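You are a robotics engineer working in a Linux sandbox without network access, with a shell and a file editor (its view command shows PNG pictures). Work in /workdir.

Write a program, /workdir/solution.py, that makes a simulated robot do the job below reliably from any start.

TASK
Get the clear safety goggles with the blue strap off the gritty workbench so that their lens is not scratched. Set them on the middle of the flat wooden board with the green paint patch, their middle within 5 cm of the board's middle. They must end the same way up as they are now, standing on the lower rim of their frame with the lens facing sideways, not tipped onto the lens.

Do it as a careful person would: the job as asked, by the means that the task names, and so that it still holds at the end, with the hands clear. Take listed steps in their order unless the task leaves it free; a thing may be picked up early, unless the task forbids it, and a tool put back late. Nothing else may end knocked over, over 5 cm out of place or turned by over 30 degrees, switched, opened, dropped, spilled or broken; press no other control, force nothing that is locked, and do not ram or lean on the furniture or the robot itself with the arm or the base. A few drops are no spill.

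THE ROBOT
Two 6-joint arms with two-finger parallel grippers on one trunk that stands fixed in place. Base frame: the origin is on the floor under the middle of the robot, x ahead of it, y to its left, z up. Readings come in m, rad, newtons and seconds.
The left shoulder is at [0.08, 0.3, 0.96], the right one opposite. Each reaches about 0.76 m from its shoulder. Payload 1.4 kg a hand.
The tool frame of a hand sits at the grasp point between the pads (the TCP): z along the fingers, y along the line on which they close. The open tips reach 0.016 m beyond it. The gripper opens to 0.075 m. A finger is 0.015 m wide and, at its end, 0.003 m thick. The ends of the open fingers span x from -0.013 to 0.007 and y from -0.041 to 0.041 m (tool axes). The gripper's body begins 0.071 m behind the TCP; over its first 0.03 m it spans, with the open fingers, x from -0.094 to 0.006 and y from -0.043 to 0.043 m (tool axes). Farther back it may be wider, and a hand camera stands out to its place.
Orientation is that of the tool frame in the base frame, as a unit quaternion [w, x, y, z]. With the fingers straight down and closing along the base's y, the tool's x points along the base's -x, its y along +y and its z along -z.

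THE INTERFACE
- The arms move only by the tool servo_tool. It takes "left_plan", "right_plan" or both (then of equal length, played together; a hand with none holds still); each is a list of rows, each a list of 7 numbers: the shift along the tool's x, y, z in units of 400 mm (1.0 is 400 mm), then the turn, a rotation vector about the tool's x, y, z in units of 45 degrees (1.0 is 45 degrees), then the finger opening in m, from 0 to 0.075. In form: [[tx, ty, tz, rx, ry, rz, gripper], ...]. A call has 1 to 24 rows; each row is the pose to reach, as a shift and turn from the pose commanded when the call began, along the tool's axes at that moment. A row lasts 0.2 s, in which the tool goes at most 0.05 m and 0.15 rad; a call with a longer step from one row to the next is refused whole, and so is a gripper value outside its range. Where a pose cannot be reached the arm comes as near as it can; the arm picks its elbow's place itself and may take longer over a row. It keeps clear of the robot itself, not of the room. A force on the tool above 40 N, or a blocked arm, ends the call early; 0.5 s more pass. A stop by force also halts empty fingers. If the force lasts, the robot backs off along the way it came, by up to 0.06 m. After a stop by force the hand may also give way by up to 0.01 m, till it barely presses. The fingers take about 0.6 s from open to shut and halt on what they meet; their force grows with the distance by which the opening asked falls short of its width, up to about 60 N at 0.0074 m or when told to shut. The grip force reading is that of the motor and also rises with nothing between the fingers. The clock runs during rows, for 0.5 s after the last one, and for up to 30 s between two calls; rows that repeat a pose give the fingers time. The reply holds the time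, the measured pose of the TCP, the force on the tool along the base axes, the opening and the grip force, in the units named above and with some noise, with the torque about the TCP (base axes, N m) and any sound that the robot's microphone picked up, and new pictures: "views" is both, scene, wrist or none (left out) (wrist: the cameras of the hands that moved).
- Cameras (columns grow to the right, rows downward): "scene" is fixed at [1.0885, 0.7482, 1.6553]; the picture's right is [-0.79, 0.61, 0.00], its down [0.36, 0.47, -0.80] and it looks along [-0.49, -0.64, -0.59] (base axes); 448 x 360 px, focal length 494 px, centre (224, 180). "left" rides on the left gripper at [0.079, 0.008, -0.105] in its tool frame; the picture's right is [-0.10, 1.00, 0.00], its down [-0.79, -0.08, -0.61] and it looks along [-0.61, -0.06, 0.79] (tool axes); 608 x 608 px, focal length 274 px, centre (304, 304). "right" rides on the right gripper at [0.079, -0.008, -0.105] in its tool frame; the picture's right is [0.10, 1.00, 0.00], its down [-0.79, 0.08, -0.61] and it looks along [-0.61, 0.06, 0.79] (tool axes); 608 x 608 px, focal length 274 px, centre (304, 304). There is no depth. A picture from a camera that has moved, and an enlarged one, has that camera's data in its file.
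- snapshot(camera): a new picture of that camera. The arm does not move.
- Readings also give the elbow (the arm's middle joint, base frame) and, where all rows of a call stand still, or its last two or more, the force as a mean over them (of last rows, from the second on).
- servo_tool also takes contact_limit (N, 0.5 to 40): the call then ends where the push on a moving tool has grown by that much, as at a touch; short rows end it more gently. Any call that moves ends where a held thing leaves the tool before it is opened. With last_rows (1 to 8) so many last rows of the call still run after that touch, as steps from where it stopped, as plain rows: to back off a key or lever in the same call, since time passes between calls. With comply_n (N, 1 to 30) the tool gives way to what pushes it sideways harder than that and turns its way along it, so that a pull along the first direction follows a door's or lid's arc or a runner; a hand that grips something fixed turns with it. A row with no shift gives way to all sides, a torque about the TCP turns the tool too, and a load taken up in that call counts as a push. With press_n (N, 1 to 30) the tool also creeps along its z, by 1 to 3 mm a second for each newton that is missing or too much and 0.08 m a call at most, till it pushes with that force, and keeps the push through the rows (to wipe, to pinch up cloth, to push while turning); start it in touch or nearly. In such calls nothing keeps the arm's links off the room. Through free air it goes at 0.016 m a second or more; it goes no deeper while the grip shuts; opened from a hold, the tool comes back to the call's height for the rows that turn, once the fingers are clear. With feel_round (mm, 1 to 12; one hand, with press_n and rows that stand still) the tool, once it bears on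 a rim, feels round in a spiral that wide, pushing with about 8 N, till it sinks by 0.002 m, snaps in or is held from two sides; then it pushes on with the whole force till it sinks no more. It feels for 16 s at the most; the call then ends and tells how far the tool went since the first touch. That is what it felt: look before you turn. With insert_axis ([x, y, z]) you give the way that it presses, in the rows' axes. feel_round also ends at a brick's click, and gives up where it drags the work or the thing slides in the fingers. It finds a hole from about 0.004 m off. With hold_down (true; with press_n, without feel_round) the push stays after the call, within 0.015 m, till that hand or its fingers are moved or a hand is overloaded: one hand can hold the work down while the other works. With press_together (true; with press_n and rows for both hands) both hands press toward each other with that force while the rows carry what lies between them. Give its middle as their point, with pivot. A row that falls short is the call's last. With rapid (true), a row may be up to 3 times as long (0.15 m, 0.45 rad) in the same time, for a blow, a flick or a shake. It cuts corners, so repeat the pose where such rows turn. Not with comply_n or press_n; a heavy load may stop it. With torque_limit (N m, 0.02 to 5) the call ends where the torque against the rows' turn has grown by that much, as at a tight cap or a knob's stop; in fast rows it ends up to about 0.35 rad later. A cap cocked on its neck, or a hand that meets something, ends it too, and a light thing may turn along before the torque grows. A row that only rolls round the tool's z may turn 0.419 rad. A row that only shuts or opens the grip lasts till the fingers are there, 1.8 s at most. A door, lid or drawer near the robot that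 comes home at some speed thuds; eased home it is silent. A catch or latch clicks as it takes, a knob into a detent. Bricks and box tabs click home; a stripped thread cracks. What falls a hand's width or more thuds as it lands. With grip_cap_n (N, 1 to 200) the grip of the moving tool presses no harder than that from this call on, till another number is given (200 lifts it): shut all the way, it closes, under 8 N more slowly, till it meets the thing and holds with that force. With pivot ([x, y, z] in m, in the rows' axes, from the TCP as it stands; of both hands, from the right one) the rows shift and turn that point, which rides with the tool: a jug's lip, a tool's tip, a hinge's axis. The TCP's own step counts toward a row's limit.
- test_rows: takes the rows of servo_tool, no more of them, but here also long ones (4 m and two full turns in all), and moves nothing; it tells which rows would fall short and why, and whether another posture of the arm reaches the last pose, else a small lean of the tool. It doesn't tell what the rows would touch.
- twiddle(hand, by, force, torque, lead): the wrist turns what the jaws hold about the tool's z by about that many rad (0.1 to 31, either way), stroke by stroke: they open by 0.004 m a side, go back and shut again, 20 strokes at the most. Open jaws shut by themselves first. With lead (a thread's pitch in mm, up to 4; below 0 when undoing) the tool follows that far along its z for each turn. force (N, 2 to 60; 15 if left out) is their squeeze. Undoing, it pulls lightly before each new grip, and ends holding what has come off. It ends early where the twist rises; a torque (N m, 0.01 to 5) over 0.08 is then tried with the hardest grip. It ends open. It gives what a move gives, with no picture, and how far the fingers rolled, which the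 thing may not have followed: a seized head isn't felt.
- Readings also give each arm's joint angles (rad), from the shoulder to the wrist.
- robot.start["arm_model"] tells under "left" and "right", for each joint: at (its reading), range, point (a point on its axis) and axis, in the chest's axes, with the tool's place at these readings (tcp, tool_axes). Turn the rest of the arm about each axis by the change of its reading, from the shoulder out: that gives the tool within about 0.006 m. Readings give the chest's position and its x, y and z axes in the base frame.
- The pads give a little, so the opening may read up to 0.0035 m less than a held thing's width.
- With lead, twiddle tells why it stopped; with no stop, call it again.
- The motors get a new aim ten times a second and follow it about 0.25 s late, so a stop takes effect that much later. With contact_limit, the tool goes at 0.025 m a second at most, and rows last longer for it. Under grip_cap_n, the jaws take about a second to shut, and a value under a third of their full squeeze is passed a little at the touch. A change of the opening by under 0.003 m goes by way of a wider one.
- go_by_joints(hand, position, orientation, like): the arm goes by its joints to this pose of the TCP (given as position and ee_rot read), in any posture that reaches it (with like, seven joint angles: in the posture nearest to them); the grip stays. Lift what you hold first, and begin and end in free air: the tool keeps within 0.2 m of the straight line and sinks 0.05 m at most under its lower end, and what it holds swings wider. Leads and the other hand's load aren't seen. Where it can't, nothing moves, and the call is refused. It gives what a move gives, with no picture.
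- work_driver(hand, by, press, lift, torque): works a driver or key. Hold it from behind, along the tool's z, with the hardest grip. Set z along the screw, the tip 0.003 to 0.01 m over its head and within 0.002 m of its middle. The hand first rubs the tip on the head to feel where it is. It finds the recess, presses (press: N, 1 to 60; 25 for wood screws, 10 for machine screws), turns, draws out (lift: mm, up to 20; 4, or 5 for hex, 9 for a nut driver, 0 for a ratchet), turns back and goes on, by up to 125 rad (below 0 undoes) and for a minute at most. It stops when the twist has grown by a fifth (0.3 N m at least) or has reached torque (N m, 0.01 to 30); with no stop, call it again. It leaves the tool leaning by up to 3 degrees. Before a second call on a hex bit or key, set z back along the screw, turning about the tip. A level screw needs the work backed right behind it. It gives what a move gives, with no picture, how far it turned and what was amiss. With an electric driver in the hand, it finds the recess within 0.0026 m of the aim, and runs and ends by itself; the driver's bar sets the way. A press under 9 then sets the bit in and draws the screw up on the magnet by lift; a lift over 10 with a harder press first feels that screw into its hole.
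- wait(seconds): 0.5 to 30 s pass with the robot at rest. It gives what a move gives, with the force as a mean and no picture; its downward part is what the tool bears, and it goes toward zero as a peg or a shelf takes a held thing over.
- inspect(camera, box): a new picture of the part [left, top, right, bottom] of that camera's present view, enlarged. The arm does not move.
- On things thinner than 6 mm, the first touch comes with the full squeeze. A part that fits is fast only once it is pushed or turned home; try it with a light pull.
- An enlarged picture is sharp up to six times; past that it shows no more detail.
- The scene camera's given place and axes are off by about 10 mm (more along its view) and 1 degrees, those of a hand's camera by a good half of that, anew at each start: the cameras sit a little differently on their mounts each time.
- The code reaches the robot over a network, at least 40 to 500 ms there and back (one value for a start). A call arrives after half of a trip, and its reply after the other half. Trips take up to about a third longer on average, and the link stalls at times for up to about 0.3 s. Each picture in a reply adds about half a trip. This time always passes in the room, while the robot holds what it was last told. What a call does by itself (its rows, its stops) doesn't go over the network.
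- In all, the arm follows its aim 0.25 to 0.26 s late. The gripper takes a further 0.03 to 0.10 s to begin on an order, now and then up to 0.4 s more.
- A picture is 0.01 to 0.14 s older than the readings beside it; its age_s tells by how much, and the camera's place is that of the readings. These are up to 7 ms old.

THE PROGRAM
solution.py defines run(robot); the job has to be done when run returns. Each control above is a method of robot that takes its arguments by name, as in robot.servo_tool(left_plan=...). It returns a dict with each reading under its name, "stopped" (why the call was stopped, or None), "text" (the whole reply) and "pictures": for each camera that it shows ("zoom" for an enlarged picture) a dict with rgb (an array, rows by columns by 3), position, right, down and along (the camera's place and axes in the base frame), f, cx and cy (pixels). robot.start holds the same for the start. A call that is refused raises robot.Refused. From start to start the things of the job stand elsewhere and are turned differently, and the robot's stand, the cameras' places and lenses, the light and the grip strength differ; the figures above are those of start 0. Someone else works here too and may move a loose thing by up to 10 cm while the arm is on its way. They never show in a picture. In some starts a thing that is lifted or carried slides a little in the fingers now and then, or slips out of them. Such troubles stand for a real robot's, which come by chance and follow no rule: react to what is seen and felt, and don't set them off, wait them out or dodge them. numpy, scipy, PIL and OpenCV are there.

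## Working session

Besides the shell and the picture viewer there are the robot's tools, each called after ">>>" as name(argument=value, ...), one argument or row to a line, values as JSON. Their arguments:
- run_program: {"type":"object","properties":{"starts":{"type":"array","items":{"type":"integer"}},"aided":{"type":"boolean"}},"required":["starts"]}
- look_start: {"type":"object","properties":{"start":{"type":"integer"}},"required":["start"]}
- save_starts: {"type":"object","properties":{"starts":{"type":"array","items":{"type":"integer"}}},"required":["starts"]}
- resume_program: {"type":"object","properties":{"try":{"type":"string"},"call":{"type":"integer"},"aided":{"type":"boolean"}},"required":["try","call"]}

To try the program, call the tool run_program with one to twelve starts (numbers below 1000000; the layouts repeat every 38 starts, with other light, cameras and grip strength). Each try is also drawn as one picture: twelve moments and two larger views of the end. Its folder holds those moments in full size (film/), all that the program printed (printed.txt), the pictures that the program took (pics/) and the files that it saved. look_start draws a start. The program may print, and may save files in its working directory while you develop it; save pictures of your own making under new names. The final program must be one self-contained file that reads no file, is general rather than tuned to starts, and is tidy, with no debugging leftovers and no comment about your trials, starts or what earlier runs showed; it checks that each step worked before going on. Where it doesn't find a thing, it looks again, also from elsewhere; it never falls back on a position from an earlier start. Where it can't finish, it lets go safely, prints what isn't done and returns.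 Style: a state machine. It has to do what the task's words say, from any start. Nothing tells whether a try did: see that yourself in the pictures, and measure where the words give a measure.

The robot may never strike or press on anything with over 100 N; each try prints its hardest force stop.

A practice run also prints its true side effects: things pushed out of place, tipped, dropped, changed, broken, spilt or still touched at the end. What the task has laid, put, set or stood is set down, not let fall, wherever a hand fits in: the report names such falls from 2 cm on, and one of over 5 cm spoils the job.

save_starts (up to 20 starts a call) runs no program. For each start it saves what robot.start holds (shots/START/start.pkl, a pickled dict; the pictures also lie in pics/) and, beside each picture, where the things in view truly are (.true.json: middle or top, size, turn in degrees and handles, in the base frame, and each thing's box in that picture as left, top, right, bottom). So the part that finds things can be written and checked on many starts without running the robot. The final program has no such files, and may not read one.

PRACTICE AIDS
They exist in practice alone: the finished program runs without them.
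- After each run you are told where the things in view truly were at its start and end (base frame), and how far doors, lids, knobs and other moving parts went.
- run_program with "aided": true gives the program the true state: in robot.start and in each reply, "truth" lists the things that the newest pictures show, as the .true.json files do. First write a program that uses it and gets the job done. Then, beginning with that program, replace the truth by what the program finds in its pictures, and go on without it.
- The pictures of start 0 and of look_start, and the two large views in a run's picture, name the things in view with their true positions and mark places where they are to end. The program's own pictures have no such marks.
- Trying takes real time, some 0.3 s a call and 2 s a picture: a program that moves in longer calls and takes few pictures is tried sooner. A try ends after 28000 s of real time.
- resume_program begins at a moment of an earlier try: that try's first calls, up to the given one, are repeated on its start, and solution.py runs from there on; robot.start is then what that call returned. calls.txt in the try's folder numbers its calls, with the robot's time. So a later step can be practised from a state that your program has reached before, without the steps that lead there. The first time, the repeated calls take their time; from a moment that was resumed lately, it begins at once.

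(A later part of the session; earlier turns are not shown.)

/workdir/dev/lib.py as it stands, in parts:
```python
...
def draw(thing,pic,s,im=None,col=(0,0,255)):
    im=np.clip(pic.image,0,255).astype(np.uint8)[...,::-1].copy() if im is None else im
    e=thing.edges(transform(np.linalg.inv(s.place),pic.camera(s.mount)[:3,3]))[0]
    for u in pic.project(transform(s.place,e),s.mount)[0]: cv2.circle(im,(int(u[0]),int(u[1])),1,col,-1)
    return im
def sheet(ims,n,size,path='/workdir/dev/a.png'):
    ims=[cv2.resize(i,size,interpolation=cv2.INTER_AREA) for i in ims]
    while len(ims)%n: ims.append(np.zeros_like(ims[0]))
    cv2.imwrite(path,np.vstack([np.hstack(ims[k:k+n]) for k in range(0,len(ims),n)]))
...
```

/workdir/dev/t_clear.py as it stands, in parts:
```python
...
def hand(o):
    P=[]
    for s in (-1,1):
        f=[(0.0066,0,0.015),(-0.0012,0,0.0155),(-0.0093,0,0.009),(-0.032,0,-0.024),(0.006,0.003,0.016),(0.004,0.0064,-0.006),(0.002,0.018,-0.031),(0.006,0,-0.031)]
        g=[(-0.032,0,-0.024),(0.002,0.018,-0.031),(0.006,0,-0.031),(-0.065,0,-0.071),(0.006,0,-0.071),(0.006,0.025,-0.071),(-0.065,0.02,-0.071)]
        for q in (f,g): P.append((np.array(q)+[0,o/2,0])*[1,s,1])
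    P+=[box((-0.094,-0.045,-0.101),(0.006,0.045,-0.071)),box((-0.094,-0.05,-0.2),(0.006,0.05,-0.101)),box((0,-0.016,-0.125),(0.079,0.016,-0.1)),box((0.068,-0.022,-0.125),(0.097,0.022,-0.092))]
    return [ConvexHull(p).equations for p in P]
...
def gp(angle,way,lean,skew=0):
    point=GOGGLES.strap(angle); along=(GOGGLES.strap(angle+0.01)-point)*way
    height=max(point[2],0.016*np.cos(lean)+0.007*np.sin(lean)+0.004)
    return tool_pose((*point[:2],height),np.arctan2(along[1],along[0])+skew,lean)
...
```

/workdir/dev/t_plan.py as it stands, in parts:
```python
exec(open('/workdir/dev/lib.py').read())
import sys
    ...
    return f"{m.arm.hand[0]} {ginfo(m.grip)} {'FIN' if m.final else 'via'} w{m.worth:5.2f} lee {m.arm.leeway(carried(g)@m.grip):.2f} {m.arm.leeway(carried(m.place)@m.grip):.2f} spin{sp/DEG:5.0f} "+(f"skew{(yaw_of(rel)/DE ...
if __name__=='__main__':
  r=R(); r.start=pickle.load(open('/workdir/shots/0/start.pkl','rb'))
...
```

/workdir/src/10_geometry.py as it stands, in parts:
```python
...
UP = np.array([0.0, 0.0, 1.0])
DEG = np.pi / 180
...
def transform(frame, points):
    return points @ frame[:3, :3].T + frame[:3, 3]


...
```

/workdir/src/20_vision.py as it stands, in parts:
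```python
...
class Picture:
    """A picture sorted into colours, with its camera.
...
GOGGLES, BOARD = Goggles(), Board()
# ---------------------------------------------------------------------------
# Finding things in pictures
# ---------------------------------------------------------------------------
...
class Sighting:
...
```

```bash
cd /workdir; for s in 1 2; do echo == $s; cat runs/008_start$s/out.txt; done; for s in 6 17; do echo == $s; head -32 runs/008_start$s/out.txt; done
```

```text
== 1
survey  >PLAN     c1-8 3s  | g[ 0 -4  0] -1d t0/1 z0 b[ 5 -4  0] -0d
plan    >APPROACH c9-8 2s  | g[ 0 -4  0] -1d t0/1 z0 b[ 5 -4  0] -0d | right a-38aw l0 FIN w0.22 [0.4  0.08 0.88] [ 0  0 20] 0d
approach>DESCEND  c9-10 1s g0.98 | g[5 0 0] 1d t0/1 z0 b[ 5 -4  0] -0d err[ 1.6 -2.8 -0.7] fc0.51
descend >GRIP     c11-15 0s g0.93 g0.95 | g[2 0 0] 3d t0/1 z0 b[ 5 -4  0] -0d
grip    >LIFT     c16-17 0s g0.99 b0.99 | g[ 1 -1  0] 1d t0/0 z1 b[-1 -4  0] 3d
lift    >CARRY    c18-19 0s g0.99 b0.98 | g[-1 -3  0] 1d t2/2 z26 b[-2 -3  0] 2d
carry   >LIFT     c20-19 0s  | g[-1 -3  0] 1d t2/2 z26 b[-2 -3  0] 2d | right a-38aw l0 FIN w0.22 [0.4  0.08 0.88] [ 0  0 20] 0d
lift    >CARRY    c20-21 2s g0.99 b0.85 | g[ 2 -1  0] 0d t1/2 z44 b[ 22 -14   0] 28d
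carry   >CARRY    c22-23 2s g0.98 b- | g[ 2 -2  2] 1d t0/1 z41 b[ 22 -14   0] 28d | right a-37aw l1 FIN w0.22 [0.4  0.08 0.88] [ 0  0 20] 0d
carry   >CARRY    c24-25 1s g0.99 b0.78 | g[ 1 -3  2] 1d t1/2 z40 b[-14  -1   0] 2d | right a-37aw l2 FIN w0.22 [0.4  0.08 0.88] [ 0  0 20] 0d
carry   >LOWER    c26-27 2s g0.99 b0.79 | g[ 0 -4  3] 1d t1/2 z36 b[0 0 0] 2d | right a-37aw l2 FIN w0.22 [0.4  0.08 0.88] [ 0  0 20] 0d
lower   >RELEASE  c28-38 2s g0.99 b0.80 g0.99 b0.91 g0.99 b0.84 g0.99 b0.86 | g[ 1 -3  1] 1d t1/1 z21 b[ 0 -1  0] 1d rel[-3  1 21] 0d
release >CHECK    c39-41 0s  | g[-1 -4  2] 1d t1/1 z20 b[-2 -2  0] 1d
check   >DONE     c42-42 0s g0.97 b1.00 | g[ 3 -4  4] 1d t1/1 z20 b[3 0 0] 1d rel[-3  1 20] 0d err[ 1.5 -1.1 -1. ] fc0.51
== 2
survey  >PLAN     c1-9 5s  | g[7 7 0] -1d t0/1 z0 b[11  8  0] -0d
plan    >APPROACH c10-9 1s  | g[7 7 0] -1d t0/1 z0 b[11  8  0] -0d | left a-38aw l26 FIN w0.21 [0.46 0.29 0.88] [ 0  0 20] 0d
approach>PLAN     c10-11 2s g1.00 | g[1 2 0] 0d t0/1 z0 b[11  8  0] -0d err[ 3.4 -1.6 -0. ] fc0.47
plan    >APPROACH c12-11 2s  | g[1 2 0] 0d t0/1 z0 b[11  8  0] -0d | left a-38aw l40 FIN w0.17 [0.46 0.29 0.88] [ 0  0 20] 0d
approach>DESCEND  c12-13 0s g0.99 | g[0 1 0] -0d t0/1 z0 b[11  8  0] -0d err[ 3.1 -1.2 -0. ] fc0.47
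descend >GRIP     c14-22 1s g1.00 g1.00 g1.00 | g[-1 -1  0] 2d t0/1 z0 b[11  8  0] -0d
grip    >LIFT     c23-24 2s g0.94 b- | g[-12  -7   4] -6d t3/1 z1 b[11  8  0] -0d
lift    >CARRY    c25-26 2s g0.93 b- | g[-13  -4   5] -6d t1/4 z29 b[11  8  0] -0d
carry   >CARRY    c27-28 1s g0.94 b- | g[-10  -3   4] -7d t2/6 z25 b[11  8  0] -0d | left a-38aw l39 FIN w0.17 [0.46 0.29 0.88] [ 0  0 20] 0d
carry   >LIFT     c29-28 0s  | g[-10  -3   4] -7d t2/6 z25 b[11  8  0] -0d | left a-38aw l39 FIN w0.17 [0.46 0.29 0.88] [ 0  0 20] 0d
lift    >CARRY    c29-30 1s g0.94 b- | g[-10  -4   4] -6d t0/4 z35 b[11  8  0] -0d
carry   >CARRY    c31-32 0s g0.93 b1.00 | g[-10  -5   4] -6d t1/4 z39 b[2 1 0] 1d | left a-38aw l39 FIN w0.17 [0.46 0.29 0.88] [ 0  0 20] 0d
carry   >CARRY    c33-34 0s g0.93 b1.00 | g[-7 -8  5] -6d t1/3 z37 b[4 1 0] 1d | left a-38aw l39 FIN w0.17 [0.46 0.29 0.88] [ 0  0 20] 0d
carry   >CARRY    c35-36 1s g0.94 b0.79 | g[-7 -7  5] -7d t0/3 z37 b[29 -1  0] 49d | left a-38aw l39 FIN w0.17 [0.46 0.29 0.88] [ 0  0 20] 0d
carry   >CARRY    c37-38 2s g0.93 b0.75 | g[-6 -8  5] -7d t0/3 z37 b[28  4  0] 45d | left a-38aw l39 FIN w0.17 [0.46 0.29 0.88] [ 0  0 20] 0d
carry   >CARRY    c39-40 1s g0.93 b0.71 | g[-6 -8  6] -6d t0/3 z36 b[11  4  0] 24d | left a-38aw l39 FIN w0.17 [0.46 0.29 0.88] [ 0  0 20] 0d
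carry   >CARRY    c41-42 1s g0.94 b0.65 | g[-7 -8  6] -6d t0/4 z32 b[17 12  0] 49d | left a-38aw l39 FIN w0.17 [0.46 0.29 0.88] [ 0  0 20] 0d
carry   >LOWER    c43-44 2s g0.94 b0.66 | g[-7 -8  5] -6d t0/4 z34 b[7 2 0] 1d | left a-38aw l39 FIN w0.17 [0.46 0.29 0.88] [ 0  0 20] 0d
lower   >RELEASE  c45-56 6s g0.94 b- g0.94 b- g0.94 b- g0.95 b- | g[-7 -7  3] -6d t1/1 z20 b[7 2 0] 1d rel[18 10 20] 7d
release >CHECK    c57-59 0s  | g[-8 -7  4] -10d t1/5 z19 b[7 2 0] 1d
check   >PLAN     c60-60 1s g0.99 b- | g[-2  0  3] 0d t5/5 z19 b[7 2 0] 1d rel[19 10 19] 11d err[1.9 0.8 0.4] fc0.47
plan    >APPROACH c61-60 1s  | g[-2  0  3] 0d t5/5 z19 b[7 2 0] 1d | left a-38aw l9 FIN w0.22 [0.46 0.28 0.88] [ 0  0 20] 0d
approach>DESCEND  c61-62 2s g0.99 b0.60 | g[-2  2  6] 2d t6/5 z19 b[7 3 0] 3d err[1.6 0.7 1. ] fc0.47
descend >GRIP     c63-67 3s g0.98 b0.56 g1.00 b- | g[-2  3  2] 2d t6/5 z19 b[ 6 10  0] -29d
grip    >LIFT     c68-69 1s g0.97 b- | g[0 4 2] 2d t6/4 z20 b[ 6 10  0] -29d
lift    >CARRY    c70-71 1s g0.99 b0.64 | g[3 3 2] 3d t2/1 z30 b[30 18  0] -86d
carry   >CARRY    c72-73 2s g0.98 b0.60 | g[3 1 3] 2d t0/1 z38 b[32 18  0] -86d | left a-39aw l7 FIN w0.22 [0.48 0.31 0.88] [10  0 20] -20d
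carry   >CARRY    c74-75 2s g0.99 b0.63 | g[3 2 3] 3d t1/1 z39 b[4 9 0] 3d | left a-38aw l7 FIN w0.22 [0.48 0.31 0.88] [10  0 20] -20d
carry   >CARRY    c76-77 2s g0.99 b- | g[4 4 3] 3d t1/1 z40 b[4 9 0] 3d | left a-38aw l7 FIN w0.22 [0.45 0.29 0.88] [ 0  0 20] 0d
carry   >LOWER    c78-79 2s g0.99 b- | g[4 3 3] 3d t0/1 z38 b[4 9 0] 3d | left a-38aw l7 FIN w0.22 [0.45 0.29 0.88] [ 0  0 20] 0d
lower   >RELEASE  c80-91 8s g0.98 b- g0.97 b- g0.97 b- g0.97 b- | g[4 2 0] 2d t1/2 z22 b[4 9 0] 3d rel[ 3  8 22] 1d
release >CHECK    c92-94 0s  | g[1 6 2] 2d t1/1 z20 b[ 1 13  0] 3d
check   >DONE     c95-95 2s g0.98 b0.57 | g[3 3 5] 2d t1/1 z20 b[ 9 26  0] 3d rel[ 3  8 20] 1d err[1.6 0.8 1.1] fc0.47
== 6
survey  >PLAN     c1-11 5s  | g[8 9 0] -0d t0/1 z0 b[-24 -11   0] -1d
plan    >APPROACH c12-11 2s  | g[8 9 0] -0d t0/1 z0 b[-24 -11   0] -1d | right a-48aw l26 via w0.11 [ 0.5  -0.02  0.86] 
approach>PLAN     c12-13 2s g0.99 | g[ 5 13  0] -6d t0/1 z0 b[-24 -11   0] -1d err[1.5 3.2 0.6] fc0.51
plan    >APPROACH c14-13 2s  | g[ 5 13  0] -6d t0/1 z0 b[-24 -11   0] -1d | right a-74aw l26 via w0.09 [ 0.48 -0.01  0.86] 
approach>DESCEND  c14-15 0s g0.99 | g[ 1 13  0] -5d t0/1 z0 b[-24 -11   0] -1d err[0.3 3.5 0.5] fc0.51
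descend >APPROACH c16-23 1s g1.00 g- | g[-2  9  0] -2d t0/1 z0 b[-24 -11   0] -1d
approach>DESCEND  c24-25 0s g0.99 | g[-2  8  0] -3d t0/1 z0 b[-24 -11   0] -1d err[-1.3  3.5  0.4] fc0.51
descend >APPROACH c26-33 1s g0.97 g- | g[-5  6  0] -2d t0/1 z0 b[-24 -11   0] -1d
approach>DESCEND  c34-35 0s g0.99 | g[-3  7  0] -2d t0/1 z0 b[-24 -11   0] -1d err[-1.6  3.5  0.4] fc0.51
descend >APPROACH c36-43 1s g0.99 g- | g[-4  5  0] -2d t0/1 z0 b[-24 -11   0] -1d
approach>DESCEND  c44-45 0s g0.99 | g[-3  7  0] -2d t0/1 z0 b[-24 -11   0] -1d err[-1.6  3.5  0.4] fc0.51
descend >APPROACH c46-52 1s g0.99 g- | g[-4  6  0] -2d t0/1 z0 b[-24 -11   0] -1d
approach>DESCEND  c53-54 0s g0.99 | g[-4  7  0] -2d t0/1 z0 b[-24 -11   0] -1d err[-1.7  3.6  0.4] fc0.51
descend >APPROACH c55-61 1s g0.99 g- | g[-5  6  0] -2d t0/1 z0 b[-24 -11   0] -1d
approach>DESCEND  c62-63 0s g1.00 | g[-4  7  0] -2d t0/1 z0 b[-24 -11   0] -1d err[-1.7  3.5  0.4] fc0.51
descend >APPROACH c64-70 2s g0.99 g- | g[-4  7  0] -2d t0/1 z0 b[-24 -11   0] -1d
approach>DESCEND  c71-72 0s g0.99 | g[-4  6  0] -2d t0/1 z0 b[-24 -11   0] -1d err[-1.7  3.5  0.4] fc0.51
descend >APPROACH c73-79 1s g0.99 g- | g[-5  6  0] -2d t0/1 z0 b[-24 -11   0] -1d
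approach>DESCEND  c80-81 0s g1.00 | g[-3  6  0] -2d t0/1 z0 b[-24 -11   0] -1d err[-1.7  3.6  0.4] fc0.51
descend >APPROACH c82-88 2s g0.99 g- | g[-5  4  0] -2d t0/1 z0 b[-24 -11   0] -1d
approach>DESCEND  c89-90 0s g0.99 | g[-4  6  0] -2d t0/1 z0 b[-24 -11   0] -1d err[-1.7  3.5  0.4] fc0.51
descend >APPROACH c91-98 1s g0.94 g- | g[-4  5  0] -2d t0/1 z0 b[-24 -11   0] -1d
approach>DESCEND  c99-100 0s g1.00 | g[-3  6  0] -2d t0/1 z0 b[-24 -11   0] -1d err[-1.7  3.5  0.4] fc0.51
descend >APPROACH c101-107 2s g0.99 g- | g[-5  5  0] -2d t0/1 z0 b[-24 -11   0] -1d
approach>DESCEND  c108-109 0s g0.99 | g[-3  7  0] -2d t0/1 z0 b[-24 -11   0] -1d err[-1.7  3.4  0.4] fc0.51
descend >APPROACH c110-116 1s g1.00 g- | g[-4  5  0] -2d t0/1 z0 b[-24 -11   0] -1d
approach>DESCEND  c117-118 0s g1.00 | g[-3  6  0] -2d t0/1 z0 b[-24 -11   0] -1d err[-1.8  3.5  0.4] fc0.51
descend >APPROACH c119-125 1s g0.99 g- | g[-5  5  0] -2d t0/1 z0 b[-24 -11   0] -1d
approach>DESCEND  c126-127 0s g1.00 | g[-4  7  0] -2d t0/1 z0 b[-24 -11   0] -1d err[-1.7  3.5  0.4] fc0.51
descend >APPROACH c128-135 1s g0.98 g- | g[-4  4  0] -2d t0/1 z0 b[-24 -11   0] -1d
approach>DESCEND  c136-137 0s g1.00 | g[-3  7  0] -2d t0/1 z0 b[-24 -11   0] -1d err[-1.7  3.5  0.4] fc0.51
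descend >APPROACH c138-145 2s g0.99 g- | g[-5  6  0] -2d t0/1 z0 b[-24 -11   0] -1d
== 17
survey  >PLAN     c1-9 6s  | g[ 10 -18   0] -0d t0/1 z0 b[ 13 -13   0] 1d
plan    >APPROACH c10-9 1s  | g[ 10 -18   0] -0d t0/1 z0 b[ 13 -13   0] 1d | right a-48aw l26 FIN w0.20 [0.48 0.05 0.88] [-10   0  20] 20d
approach>APPROACH c10-11 2s g0.99 | g[-11   2   0] -6d t0/1 z0 b[ 13 -13   0] 1d err[-2.2 -3.6 -1. ] fc0.49
approach>DESCEND  c12-13 0s g0.99 | g[-8 -5  0] -6d t0/1 z0 b[ 13 -13   0] 1d err[-2.7 -3.4 -1. ] fc0.49
descend >GRIP     c14-18 0s g0.99 g0.92 | g[-10  -7   0] -7d t0/1 z0 b[ 13 -13   0] 1d
grip    >LIFT     c19-20 1s g0.93 b- | g[-8 -7 -1] -7d t1/1 z1 b[ 13 -13   0] 1d
lift    >RECOVER  c21-21 0s  | g[-2 -4  0] -1d t1/1 z0 b[ 13 -13   0] 1d
recover >SURVEY   c22-24 0s  | g[-2 -4  0] -1d t1/1 z0 b[ 13 -13   0] 1d
survey  >PLAN     c25-28 5s  | g[ 10 -18   0] -0d t0/1 z0 b[ 14 -13   0] 1d
plan    >APPROACH c29-28 1s  | g[ 10 -18   0] -0d t0/1 z0 b[ 14 -13   0] 1d | right a-48aw l26 FIN w0.20 [0.48 0.05 0.88] [-10   0  20] 20d
approach>DESCEND  c29-30 0s g0.99 | g[-4 -3  0] -5d t0/1 z0 b[ 14 -13   0] 1d err[-2.9 -3.1 -0.8] fc0.49
descend >GRIP     c31-35 0s g0.99 g0.93 | g[-9 -5  0] -6d t0/1 z0 b[ 14 -13   0] 1d
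grip    >LIFT     c36-37 2s g0.94 b0.85 | g[-9 -5 -2] -6d t1/0 z1 b[ 23 -11   0] -6d
lift    >CARRY    c38-39 2s g0.94 b0.81 | g[-10  -7  -1] -7d t2/2 z29 b[12 -4  0] -39d
carry   >LIFT     c40-39 0s  | g[-10  -7  -1] -7d t2/2 z29 b[12 -4  0] -39d | right a-48aw l26 FIN w0.20 [0.48 0.05 0.88] [-10   0  20] 20d
lift    >CARRY    c40-41 0s g0.98 b0.81 | g[0 2 0] -4d t16/18 z40 b[ 5 -7  0] -38d
carry   >LOWER    c42-43 2s g0.99 b- | g[ -4 -13  -1] -7d t1/4 z44 b[ 5 -7  0] -38d | right a-45aw l9 via w0.11 [ 0.47 -0.27  0.86] 
lower   >RELEASE  c44-52 5s g0.99 b- g0.99 b- g0.99 b- | g[ -5 -13   0] -7d t1/2 z2 b[ 5 -7  0] -38d rel[ -19 -320    2] 44d
release >CHECK    c53-55 0s  | g[ -5 -15   2] -7d t1/1 z0 b[ 5 -7  0] -38d
check   >PLAN     c56-56 0s g0.98 | g[ -3 -12   0] -7d t0/1 z0 b[ 5 -7  0] -38d rel[ -19 -318    0] 44d err[-1.2 -1.9 -0.8] fc0.49
plan    >APPROACH c57-56 1s  | g[ -3 -12   0] -7d t0/1 z0 b[ 5 -7  0] -38d | right a48to l26 FIN w0.21 [0.48 0.06 0.88] [ 7  0 20] -10d
approach>DESCEND  c57-58 0s g0.99 | g[-3  4  0] -5d t0/1 z0 b[ 5 -7  0] -38d err[-2.  -1.8 -0.8] fc0.49
descend >GRIP     c59-63 0s g0.99 g1.00 | g[-11   1   0] -8d t0/1 z0 b[ 5 -7  0] -38d
grip    >LIFT     c64-65 2s g1.00 b- | g[-8  0 -3] -7d t0/1 z3 b[ 5 -7  0] -38d
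lift    >CARRY    c66-67 1s g1.00 b- | g[-9 -1 -1] -6d t2/3 z28 b[ 5 -7  0] -38d
carry   >LIFT     c68-67 0s  | g[-9 -1 -1] -6d t2/3 z28 b[ 5 -7  0] -38d | right a48to l26 FIN w0.21 [0.48 0.06 0.88] [ 7  0 20] -10d
lift    >CARRY    c68-69 2s g1.00 b- | g[-15  -1  -1] -5d t12/13 z39 b[ 5 -7  0] -38d
carry   >CARRY    c70-71 2s g1.00 b0.87 | g[-9 -5 -1] -4d t4/4 z43 b[12 -2  0] -5d | right a49to l37 FIN w0.21 [0.48 0.06 0.88] [ 7  0 20] -10d
carry   >CARRY    c72-73 1s g1.00 b- | g[-5 -7 -2] -3d t2/2 z48 b[12 -2  0] -5d | right a48to l41 FIN w0.21 [0.48 0.06 0.88] [ 7  0 20] -10d
carry   >LOWER    c74-75 2s g1.00 b- | g[  2 -12  -5] -4d t1/5 z48 b[12 -2  0] -5d | right a47to l43 FIN w0.22 [0.48 0.06 0.88] [10  0 20] -20d
lower   >RELEASE  c76-87 6s g1.00 b- g1.00 b- g1.00 b- g1.00 b- | g[ 1 -9 -6] -4d t1/6 z29 b[12 -2  0] -5d rel[ 2  9 29] -21d
release >CHECK    c88-90 0s  | g[  1 -10   3] -5d t1/1 z20 b[12 -2  0] -5d
```

```bash
cd /workdir; cat > dev/show.py <<'E'
exec(open('/workdir/dev/lib.py').read())
import sys
def load(run):
    L=pickle.load(open(f'/workdir/runs/{run}/log.pkl','rb')); F=pickle.load(open(f'/workdir/runs/{run}/fits.pkl','rb')); return L,F
def picture_of(L,f):
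    rep=L[f[0]][2]; h=L[f[0]][1]['camera']; p=Picture(rep['pictures'][h],f[4],f[6]); p.on_mount=f[5]; return p
def show(run,calls,ims):
    L,F=load(run)
    for c in calls:
        im=None
        for f in F:
            if f[0]!=c: continue
            p=picture_of(L,f); th=GOGGLES if f[1]=='goggles' else BOARD
            if im is None: im=np.clip(p.image,0,255).astype(np.uint8)[...,::-1].copy()
            draw(th,p,Sighting(f[2],f[4],0),im,(0,255,255))
            if f[7]: draw(th,p,Sighting(*f[7]),im,(0,0,255))
        if im is None: im=list(L[c][2]['pictures'].values())[0]['rgb'][...,::-1].copy()
        cv2.putText(im,f'{run} {c}',(5,20),0,0.7,(0,255,0),2); ims.append(im)
if __name__=='__main__':
    ims=[]
    for a in sys.argv[1:]:
        run,cs=a.split(':'); show(run,[int(c) for c in cs.split(',')],ims)
    n=3 if len(ims)<=6 else 4
    sheet(ims,n,(520,520) if n==3 else (400,400))
E
python3 dev/show.py 008_start1:21,25,38 008_start2:22,24,34,36,44,56,60,67 008_start6:21
```

```text
(no output)
```

View /workdir/dev/a.png

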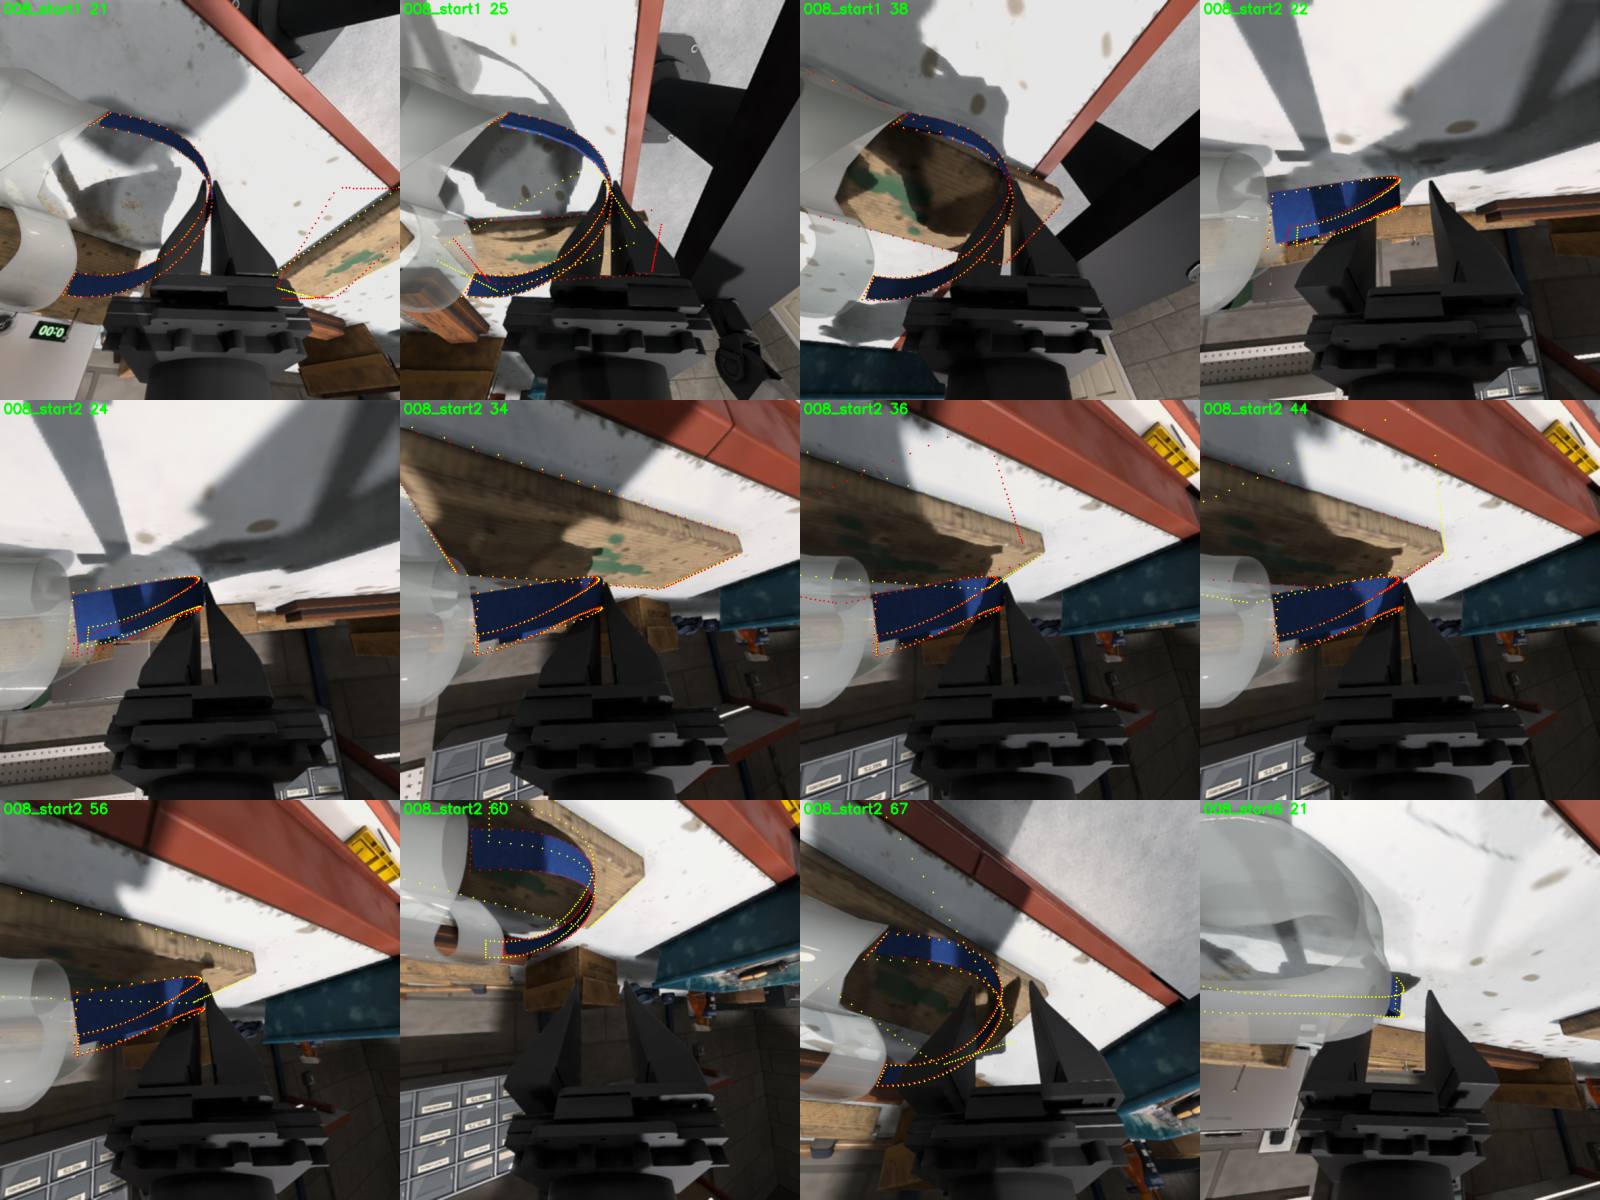

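```bash
cd /workdir; cat runs/008_start17/printed.txt | head; cat > dev/held.py <<'E'
exec(open('/workdir/dev/show.py').read().split("if __name__")[0])
run,h,lo,hi=sys.argv[1],sys.argv[2],int(sys.argv[3]),int(sys.argv[4])
L,F=load(run); prev=None
for c in range(lo,min(hi,len(L))):
    n,kw,r=L[c]
    if n=='servo_tool' and h+'_plan' in kw:
        print(c,'t',r['time_s'],'rows',len(kw[h+'_plan']),'pos',np.round(r[h+'_position'],3),'open',r[h+'_opening'],'F',r[h+'_grasp_force'],r['stopped'] or '')
    for f in F:
        if f[0]==c and f[1]=='goggles' and f[7]:
            rel=np.linalg.inv(f[7][1])@f[7][0]
            if prev is not None:
                d=rel@np.linalg.inv(prev); print('     ',c,'in-hand change (tool axes, at TCP)',np.round(d[:3,3]*1000),np.round(Rotation.from_matrix(d[:3,:3]).as_rotvec()/DEG,1),round(f[7][2],2))
            prev=rel
E
python3 dev/held.py 008_start17 right 16 90; sed -n 33,70p runs/008_start17/out.txt | cut -c1-200
```

```text
Not done: the goggles are not known to stand on the middle of the board, as the tries ran out.
16 t 30.3 rows 5 pos [ 0.367 -0.221  0.882] open 0.0421 F 0.0 
17 t 31.4 rows 2 pos [ 0.367 -0.222  0.88 ] open 0.0421 F 0.0 
19 t 33.6 rows 3 pos [ 0.367 -0.221  0.878] open 0.0043 F 60.1 
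      20 in-hand change (tool axes, at TCP) [-1. -1.  1.] [ 1.5 -0.5  1.2] 0.93
21 t 37.3 rows 6 pos [ 0.366 -0.222  0.915] open 0.0 F 44.6 
22 t 39.0 rows 3 pos [ 0.366 -0.222  0.915] open 0.0341 F 0.1 
23 t 40.6 rows 4 pos [ 0.366 -0.222  0.949] open 0.0341 F 0.0 
24 t 42.1 rows 4 pos [ 0.365 -0.222  0.998] open 0.0341 F 0.1 
25 t 44.7 rows 9 pos [ 0.241 -0.431  1.038] open 0.0341 F 0.0 
29 t 54.3 rows 9 pos [ 0.376 -0.231  0.974] open 0.0418 F 0.0 
      30 in-hand change (tool axes, at TCP) [52. 29. 74.] [-6.4 13.5  6.6] 0.99
31 t 56.6 rows 5 pos [ 0.374 -0.216  0.92 ] open 0.0418 F 0.1 
      32 in-hand change (tool axes, at TCP) [-15. -12. -52.] [  4.7 -11.5  -7.2] 0.99
33 t 59.1 rows 6 pos [ 0.369 -0.214  0.885] open 0.0418 F 0.0 
34 t 60.3 rows 2 pos [ 0.367 -0.214  0.878] open 0.0418 F 0.1 
      35 in-hand change (tool axes, at TCP) [-20.  -5. -36.] [ 0.3 -2.1 -0.4] 0.93
36 t 62.7 rows 3 pos [ 0.367 -0.213  0.876] open 0.0042 F 60.2 
      37 in-hand change (tool axes, at TCP) [-1.  1. -0.] [-0.1 -0.1 -0.9] 0.94
38 t 66.7 rows 6 pos [ 0.361 -0.216  0.908] open 0.0042 F 60.2 
      39 in-hand change (tool axes, at TCP) [-0. -0.  0.] [-0.  -0.2 -0.2] 0.94
40 t 70.3 rows 3 pos [ 0.363 -0.215  0.921] open 0.0041 F 60.2 
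      41 in-hand change (tool axes, at TCP) [4. 0. 4.] [ -1.7 -15.8  -2.1] 0.98
42 t 74.9 rows 14 pos [ 0.384 -0.264  0.926] open 0.0041 F 60.0 
      43 in-hand change (tool axes, at TCP) [-0. -0.  0.] [-0.1 -0.5  0.3] 0.99
44 t 79.1 rows 6 pos [ 0.386 -0.266  0.897] open 0.0041 F 59.8 
45 t 80.2 rows 2 pos [ 0.388 -0.266  0.893] open 0.0041 F 60.1 
      46 in-hand change (tool axes, at TCP) [-0.  1. -0.] [ 0.1  0.1 -0. ] 0.99
47 t 83.8 rows 4 pos [ 0.392 -0.266  0.884] open 0.004 F 60.1 
48 t 85.0 rows 2 pos [ 0.391 -0.267  0.883] open 0.004 F 59.9 
      49 in-hand change (tool axes, at TCP) [ 0. -0.  0.] [0.4 0.2 0.3] 0.99
50 t 88.3 rows 3 pos [ 0.391 -0.267  0.883] open 0.004 F 60.3 
51 t 89.5 rows 2 pos [ 0.39  -0.267  0.882] open 0.004 F 60.0 
      52 in-hand change (tool axes, at TCP) [-0.  0. -0.] [ 0.6  0.2 -0. ] 0.99
53 t 93.6 rows 3 pos [ 0.386 -0.266  0.882] open 0.0338 F 0.1 
54 t 95.4 rows 5 pos [ 0.384 -0.265  0.916] open 0.0338 F 0.1 
55 t 97.1 rows 5 pos [ 0.383 -0.266  0.994] open 0.0338 F 0.2 
      56 in-hand change (tool axes, at TCP) [ 24.  15. 109.] [-12.6   4.8   1.6] 0.98
57 t 102.2 rows 13 pos [ 0.483 -0.188  0.982] open 0.0421 F 0.1 
      58 in-hand change (tool axes, at TCP) [ 64. -65. -77.] [-25.9  15.9 -78.6] 0.99
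59 t 104.5 rows 5 pos [ 0.484 -0.174  0.911] open 0.0421 F 0.0 
      60 in-hand change (tool axes, at TCP) [-28. -18. -67.] [ -1.5 -14.3   5.5] 0.99
61 t 106.9 rows 5 pos [ 0.481 -0.171  0.885] open 0.0421 F 0.1 
62 t 108.0 rows 2 pos [ 0.48  -0.172  0.881] open 0.0421 F 0.0 
      63 in-hand change (tool axes, at TCP) [-15.  -3. -26.] [-0.8 -1.  -2.3] 1.0
64 t 110.1 rows 3 pos [ 0.479 -0.172  0.88 ] open 0.0052 F 60.1 
      65 in-hand change (tool axes, at TCP) [0. 3. 1.] [-1.3 -0.1 -3.8] 1.0
66 t 114.2 rows 6 pos [ 0.474 -0.173  0.907] open 0.0052 F 59.5 
      67 in-hand change (tool axes, at TCP) [ 1.  0. -1.] [-0.2 -0.2 -0.5] 1.0
68 t 117.4 rows 3 pos [ 0.475 -0.173  0.922] open 0.0045 F 59.9 
      69 in-hand change (tool axes, at TCP) [ 1. -0.  3.] [ 0.8 11.9  1.9] 1.0
70 t 122.2 rows 11 pos [ 0.432 -0.076  0.925] open 0.004 F 59.8 
      71 in-hand change (tool axes, at TCP) [-0.  0.  1.] [-0.4  3.9  1.3] 1.0
72 t 127.1 rows 10 pos [ 0.403 -0.005  0.93 ] open 0.0039 F 60.0 
      73 in-hand change (tool axes, at TCP) [-1.  0.  1.] [0.7 2.2 0.7] 1.0
74 t 133.0 rows 17 pos [0.404 0.024 0.927] open 0.0039 F 60.3 
      75 in-hand change (tool axes, at TCP) [ 0.  0. -0.] [-0.6 -0.  -0.3] 1.0
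76 t 135.9 rows 3 pos [0.407 0.027 0.916] open 0.0039 F 60.2 
77 t 137.1 rows 2 pos [0.405 0.024 0.912] open 0.0039 F 60.4 
      78 in-hand change (tool axes, at TCP) [-1.  0.  1.] [0.3 2.4 0.2] 1.0
79 t 140.0 rows 4 pos [0.407 0.026 0.908] open 0.0039 F 59.6 
80 t 141.2 rows 2 pos [0.407 0.026 0.907] open 0.0039 F 59.6 
      81 in-hand change (tool axes, at TCP) [-0. -0.  1.] [0.6 0.  0.5] 1.0
82 t 144.4 rows 3 pos [0.406 0.025 0.907] open 0.0039 F 59.8 
83 t 145.6 rows 2 pos [0.406 0.025 0.907] open 0.0039 F 60.1 
      84 in-hand change (tool axes, at TCP) [-0. -0. -0.] [-0.  -0.1 -0. ] 1.0
85 t 149.0 rows 2 pos [0.407 0.025 0.907] open 0.0039 F 60.3 
86 t 150.2 rows 2 pos [0.407 0.025 0.907] open 0.0039 F 59.4 
      87 in-hand change (tool axes, at TCP) [-0.  0.  0.] [ 0.3 -0.  -0.2] 1.0
88 t 153.7 rows 3 pos [0.406 0.024 0.902] open 0.0337 F 0.0 
89 t 155.5 rows 5 pos [0.405 0.024 0.939] open 0.0337 F 0.1 
check   >PLAN     c91-91 2s g1.00 b- | g[ -5 -20  -4] -3d t5/1 z20 b[12 -2  0] -5d rel[ 3 10 20] -20d err[-3.5 -2.1 -0.6] fc0.49
plan    >APPROACH c92-91 1s  | g[ -5 -20  -4] -3d t5/1 z20 b[12 -2  0] -5d | left a48aw l18 FIN w0.21 [0.49 0.06 0.88] [ 0  0 20] 0d
approach>PLAN     c92-94 3s g0.90 b0.94 | g[  8 -16   7] -5d t3/1 z20 b[ 21 -35   0] -6d err[-3.6  1.1 -0.4] fc0.55
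plan    >APPROACH c95-94 1s  | g[  8 -16   7] -5d t3/1 z20 b[ 21 -35   0] -6d | left a48aw l18 FIN w0.21 [0.49 0.02 0.88] [-10   0  20] -20d
approach>DESCEND  c95-96 2s g0.90 b0.79 | g[  8 -15   7] -6d t3/1 z20 b[ 19 -32   0] -5d err[-3.7  1.5 -0.5] fc0.55
descend >GRIP     c97-101 3s g0.97 b- g0.98 b- | g[  5 -15   0] -3d t4/1 z20 b[ 19 -32   0] -5d
grip    >LIFT     c102-103 2s g0.97 b- | g[  4 -14   1] -3d t3/1 z20 b[ 19 -32   0] -5d
lift    >CARRY    c104-105 2s g0.98 b- | g[  3 -13   1] -3d t1/4 z33 b[ 19 -32   0] -5d
carry   >LOWER    c106-107 2s g0.98 b- | g[  4 -13   1] -3d t0/3 z38 b[ 19 -32   0] -5d | left a47aw l18 FIN w0.21 [0.49 0.02 0.88] [-10   0  20] -20d
lower   >RELEASE  c108-119 7s g0.98 b- g0.98 b- g0.98 b- g0.98 b- | g[  4 -13   0] -3d t1/2 z24 b[ 19 -32   0] -5d rel[  5 -20  24] -22d
release >CHECK    c120-122 0s  | g[-27 -13   6] -9d t1/16 z18 b[ 19 -32   0] -5d
check   >SURVEY   c123-123 1s g- | g[-27 -13   6] -9d t1/16 z18 b[ 19 -32   0] -5d rel[ 36 -22  18] -16d err[-3.7  1.5 -0.5] fc0.55
survey  >PLAN     c124-166 25s  | g[ 75 -10 -18] -52d t0/16 z18 b[  6 -21   0] -2d
plan    >APPROACH c167-166 1s  | g[ 75 -10 -18] -52d t0/16 z18 b[  6 -21   0] -2d | right a-57to l46 FIN w0.12 [0.48 0.04 0.88] [-7  0 20] -10d
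approach>PLAN     c167-168 3s g0.99 b- | g[ 25   6 -19] -1d t5/16 z18 b[  6 -21   0] -2d err[-3.5 -2.1 -0.6] fc0.49
plan    >APPROACH c169-168 1s  | g[ 25   6 -19] -1d t5/16 z18 b[  6 -21   0] -2d | left a74aw l33 FIN w0.15 [0.49 0.04 0.88] [ 0  0 20] 0d
approach>APPROACH c169-172 3s g0.66 b- | g[ 16 -99 -27] 31d t7/16 z18 b[  6 -21   0] -2d err[-3.7  1.5 -0.5] fc0.55
approach>PLAN     c173-174 3s g0.84 b- | g[ 18 -43 -23] -23d t5/16 z18 b[  6 -21   0] -2d err[-3.7  1.5 -0.5] fc0.55
plan    >APPROACH c175-174 1s  | g[ 18 -43 -23] -23d t5/16 z18 b[  6 -21   0] -2d | right a-57to l40 FIN w0.16 [0.48 0.04 0.88] [-10   0  20] -20d
approach>PLAN     c175-178 2s g0.92 b- | g[ 30  23 -24] 2d t9/16 z18 b[  6 -21   0] -2d err[-3.5 -2.1 -0.6] fc0.49
plan    >APPROACH c179-178 1s  | g[ 30  23 -24] 2d t9/16 z18 b[  6 -21   0] -2d | left a-13to l46 FIN w0.01 [0.49 0.04 0.88] [ 0  0 20] 0d
approach>PLAN     c179-182 2s g0.82 b- | g[ 42 -34 -29] 28d t4/16 z18 b[  6 -21   0] -2d err[-3.7  1.5 -0.5] fc0.55
plan    >APPROACH c183-182 1s  | g[ 42 -34 -29] 28d t4/16 z18 b[  6 -21   0] -2d | right a13aw l40 FIN w0.15 [0.49 0.04 0.88] [ 0  0 20] 0d
approach>PLAN     c183-186 2s g0.78 b- | g[ 49  15 -31] 24d t8/16 z18 b[  6 -21   0] -2d err[-3.5 -2.1 -0.6] fc0.49
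plan    >APPROACH c187-186 1s  | g[ 49  15 -31] 24d t8/16 z18 b[  6 -21   0] -2d | right a13aw l46 FIN w0.08 [0.49 0.04 0.88] [ 0  0 20] 0d
approach>DESCEND  c187-188 2s g0.55 b- | g[ 38   0 -31] 27d t11/16 z18 b[  6 -21   0] -2d err[-3.5 -2.1 -0.6] fc0.49
descend >GRIP     c189-197 8s g0.78 b- g0.96 b- g0.80 b- | g[12 -5 -9] 32d t10/16 z18 b[  7 -21   0] -2d
grip    >LIFT     c198-199 1s g0.85 b- | g[ 17  -4 -10] 22d t12/13 z19 b[ 16 -21   0] -2d
lift    >CARRY    c200-201 2s g0.88 b- | g[17 -2 -3] 22d t5/13 z30 b[ 16 -21   0] -2d
carry   >LIFT     c202-201 0s  | g[17 -2 -3] 22d t5/13 z30 b[ 16 -21   0] -2d | right a13aw l46 FIN w0.08 [0.49 0.04 0.88] [ 0  0 20] 0d
lift    >CARRY    c202-203 2s g0.87 b0.99 | g[16  2 -1] 22d t2/15 z38 b[16  6  0] -4d
carry   >CARRY    c204-205 0s g0.87 b0.84 | g[ 14  -1 -13] 23d t5/17 z51 b[12  2  0] -5d | right a9aw l42 FIN w0.08 [0.49 0.04 0.88] [ 0  0 20] 0d
carry   >CARRY    c206-207 0s g0.87 b0.95 | g[ 17   2 -13] 20d t2/15 z50 b[11  2  0] -4d | right a10aw l46 FIN w0.08 [0.49 0.04 0.88] [ 0  0 20] 0d
carry   >CARRY    c208-209 0s g0.87 b0.91 | g[ 21   2 -12] 19d t1/14 z53 b[11  0  0] -4d | right a8aw l47 FIN w0.08 [0.49 0.04 0.88] [ 0  0 20] 0d
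carry   >CARRY    c210-211 0s g0.88 b0.90 | g[ 20   1 -12] 20d t0/14 z52 b[11  0  0] -4d | right a9aw l47 FIN w0.08 [0.49 0.04 0.88] [ 0  0 20] 0d
carry   >CARRY    c212-213 0s g0.88 b0.93 | g[ 20   2 -12] 19d t0/14 z52 b[11  0  0] -4d | right a8aw l47 FIN w0.08 [0.49 0.04 0.88] [ 0  0 20] 0d
carry   >CARRY    c214-215 0s g0.88 b0.91 | g[ 21   2 -12] 20d t0/14 z52 b[11  0  0] -4d | right a8aw l47 FIN w0.08 [0.49 0.04 0.88] [ 0  0 20] 0d
carry   >CARRY    c216-217 0s g0.88 b0.91 | g[ 20   1 -12] 19d t0/14 z52 b[11  0  0] -4d | right a8aw l47 FIN w0.08 [0.49 0.04 0.88] [ 0  0 20] 0d
```

```bash
cd /workdir; python3 dev/show.py 008_start17:18,20,37,39,41,43,63,65,67,69,71,75
```

```text
(no output)
```

View /workdir/dev/a.png

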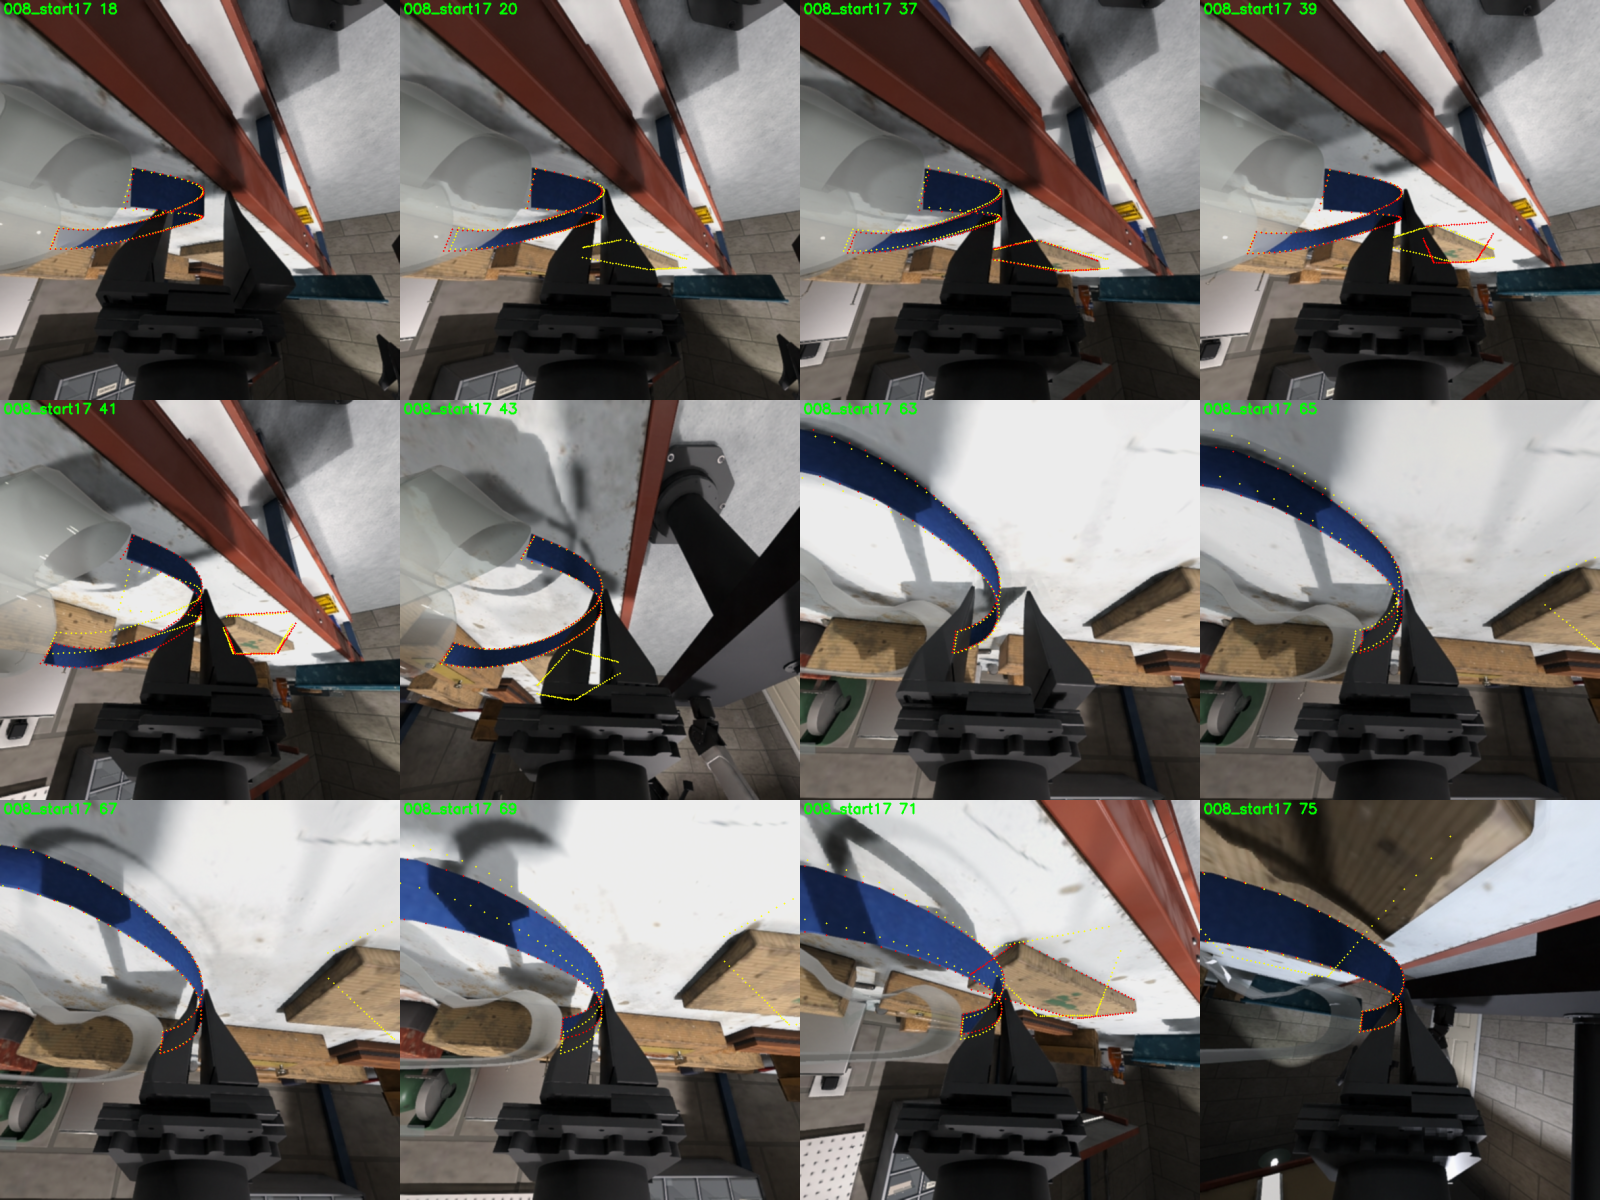

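```bash
cd /workdir; cat > dev/t_vis.py <<'E'
exec(open('/workdir/dev/t_clear.py').read().split("if __name__")[0])
E_=ConvexHull(GOGGLES.frame).equations
def blocked(E,eye,pts,lim=0.98):
    d=(pts-eye)@E[:,:3].T; t=-(E[:,:3]@eye+E[:,3])/d
    return np.where(d<0,t,-np.inf).max(1)<np.minimum(np.where(d>0,t,np.inf).min(1),lim)
H=hand(0.004)[:6]
for way,nm in ((-1,'away'),(1,'toward')):
    print(nm,'leans 0 9 18 26 33 40 46: visible%/height over strap plane')
    for a in (0,13,26,38,48,57,66,74):
        row=[]
        for l in (0,9,18,26,33,40,46):
            G=gp(a*DEG,way,l*DEG); eye=transform(G,np.array([0.079,0,-0.105])); P=GOGGLES.line+UP*0.005
            v=~blocked(E_,eye,P); Pt=transform(np.linalg.inv(G),P); e=np.array([0.079,0,-0.105])
            for h in H: v&=~blocked(h,e,Pt)
            d=Pt-e; z=d@[-0.61,0,0.79]; v&=(abs(d[:,1])<1.1*z)&(abs(d@[-0.79,0,-0.61])<1.1*z)
            row.append(f"{v.mean()*100:3.0f}/{(eye[2]-(0.038-0.34*eye[1]))*1000:3.0f}")
        print(f'{a:2d}',*row)
E
python3 dev/t_vis.py
```

```text
away leans 0 9 18 26 33 40 46: visible%/height over strap plane
 0  66/113  64/101  64/ 85  64/ 70  66/ 55  66/ 39  69/ 25
13  66/110  66/ 97  66/ 81  67/ 65  69/ 50  72/ 34  75/ 20
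26  61/105  62/ 91  66/ 74  67/ 57  70/ 42  74/ 26  77/ 11
38  64/ 96  66/ 81  69/ 63  72/ 46  77/ 30  82/ 13  85/ -1
48  69/ 89  70/ 73  75/ 54  77/ 37  75/ 20  70/  3  72/-11
57  75/ 85  75/ 67  79/ 47  69/ 29  51/ 13  51/ -4  54/-18
66  72/ 81  75/ 63  75/ 43  39/ 24  26/  7  30/-10  30/-24
74  67/ 80  69/ 61  69/ 41  16/ 22  16/  5  16/-12  16/-26
toward leans 0 9 18 26 33 40 46: visible%/height over strap plane
 0  66/113  64/101  64/ 85  64/ 70  66/ 55  66/ 39  67/ 25
13  66/116  64/104  62/ 89  64/ 73  64/ 59  66/ 43  67/ 29
26  56/119  57/108  57/ 94  57/ 79  57/ 65  57/ 49  59/ 36
38  56/124  52/113  52/100  51/ 86  51/ 73  52/ 57  51/ 44
48  54/125  51/116  49/103  48/ 90  46/ 76  46/ 62  46/ 48
57  56/128  52/119  49/107  48/ 94  46/ 81  44/ 67  44/ 54
66  56/132  52/123  49/112  48/ 99  46/ 86  44/ 72  44/ 60
74  59/133  56/125  52/113  51/101  49/ 88  48/ 74  46/ 62/workdir/dev/t_vis.py:4: RuntimeWarning: divide by zero encountered in divide
  d=(pts-eye)@E[:,:3].T; t=-(E[:,:3]@eye+E[:,3])/d
```

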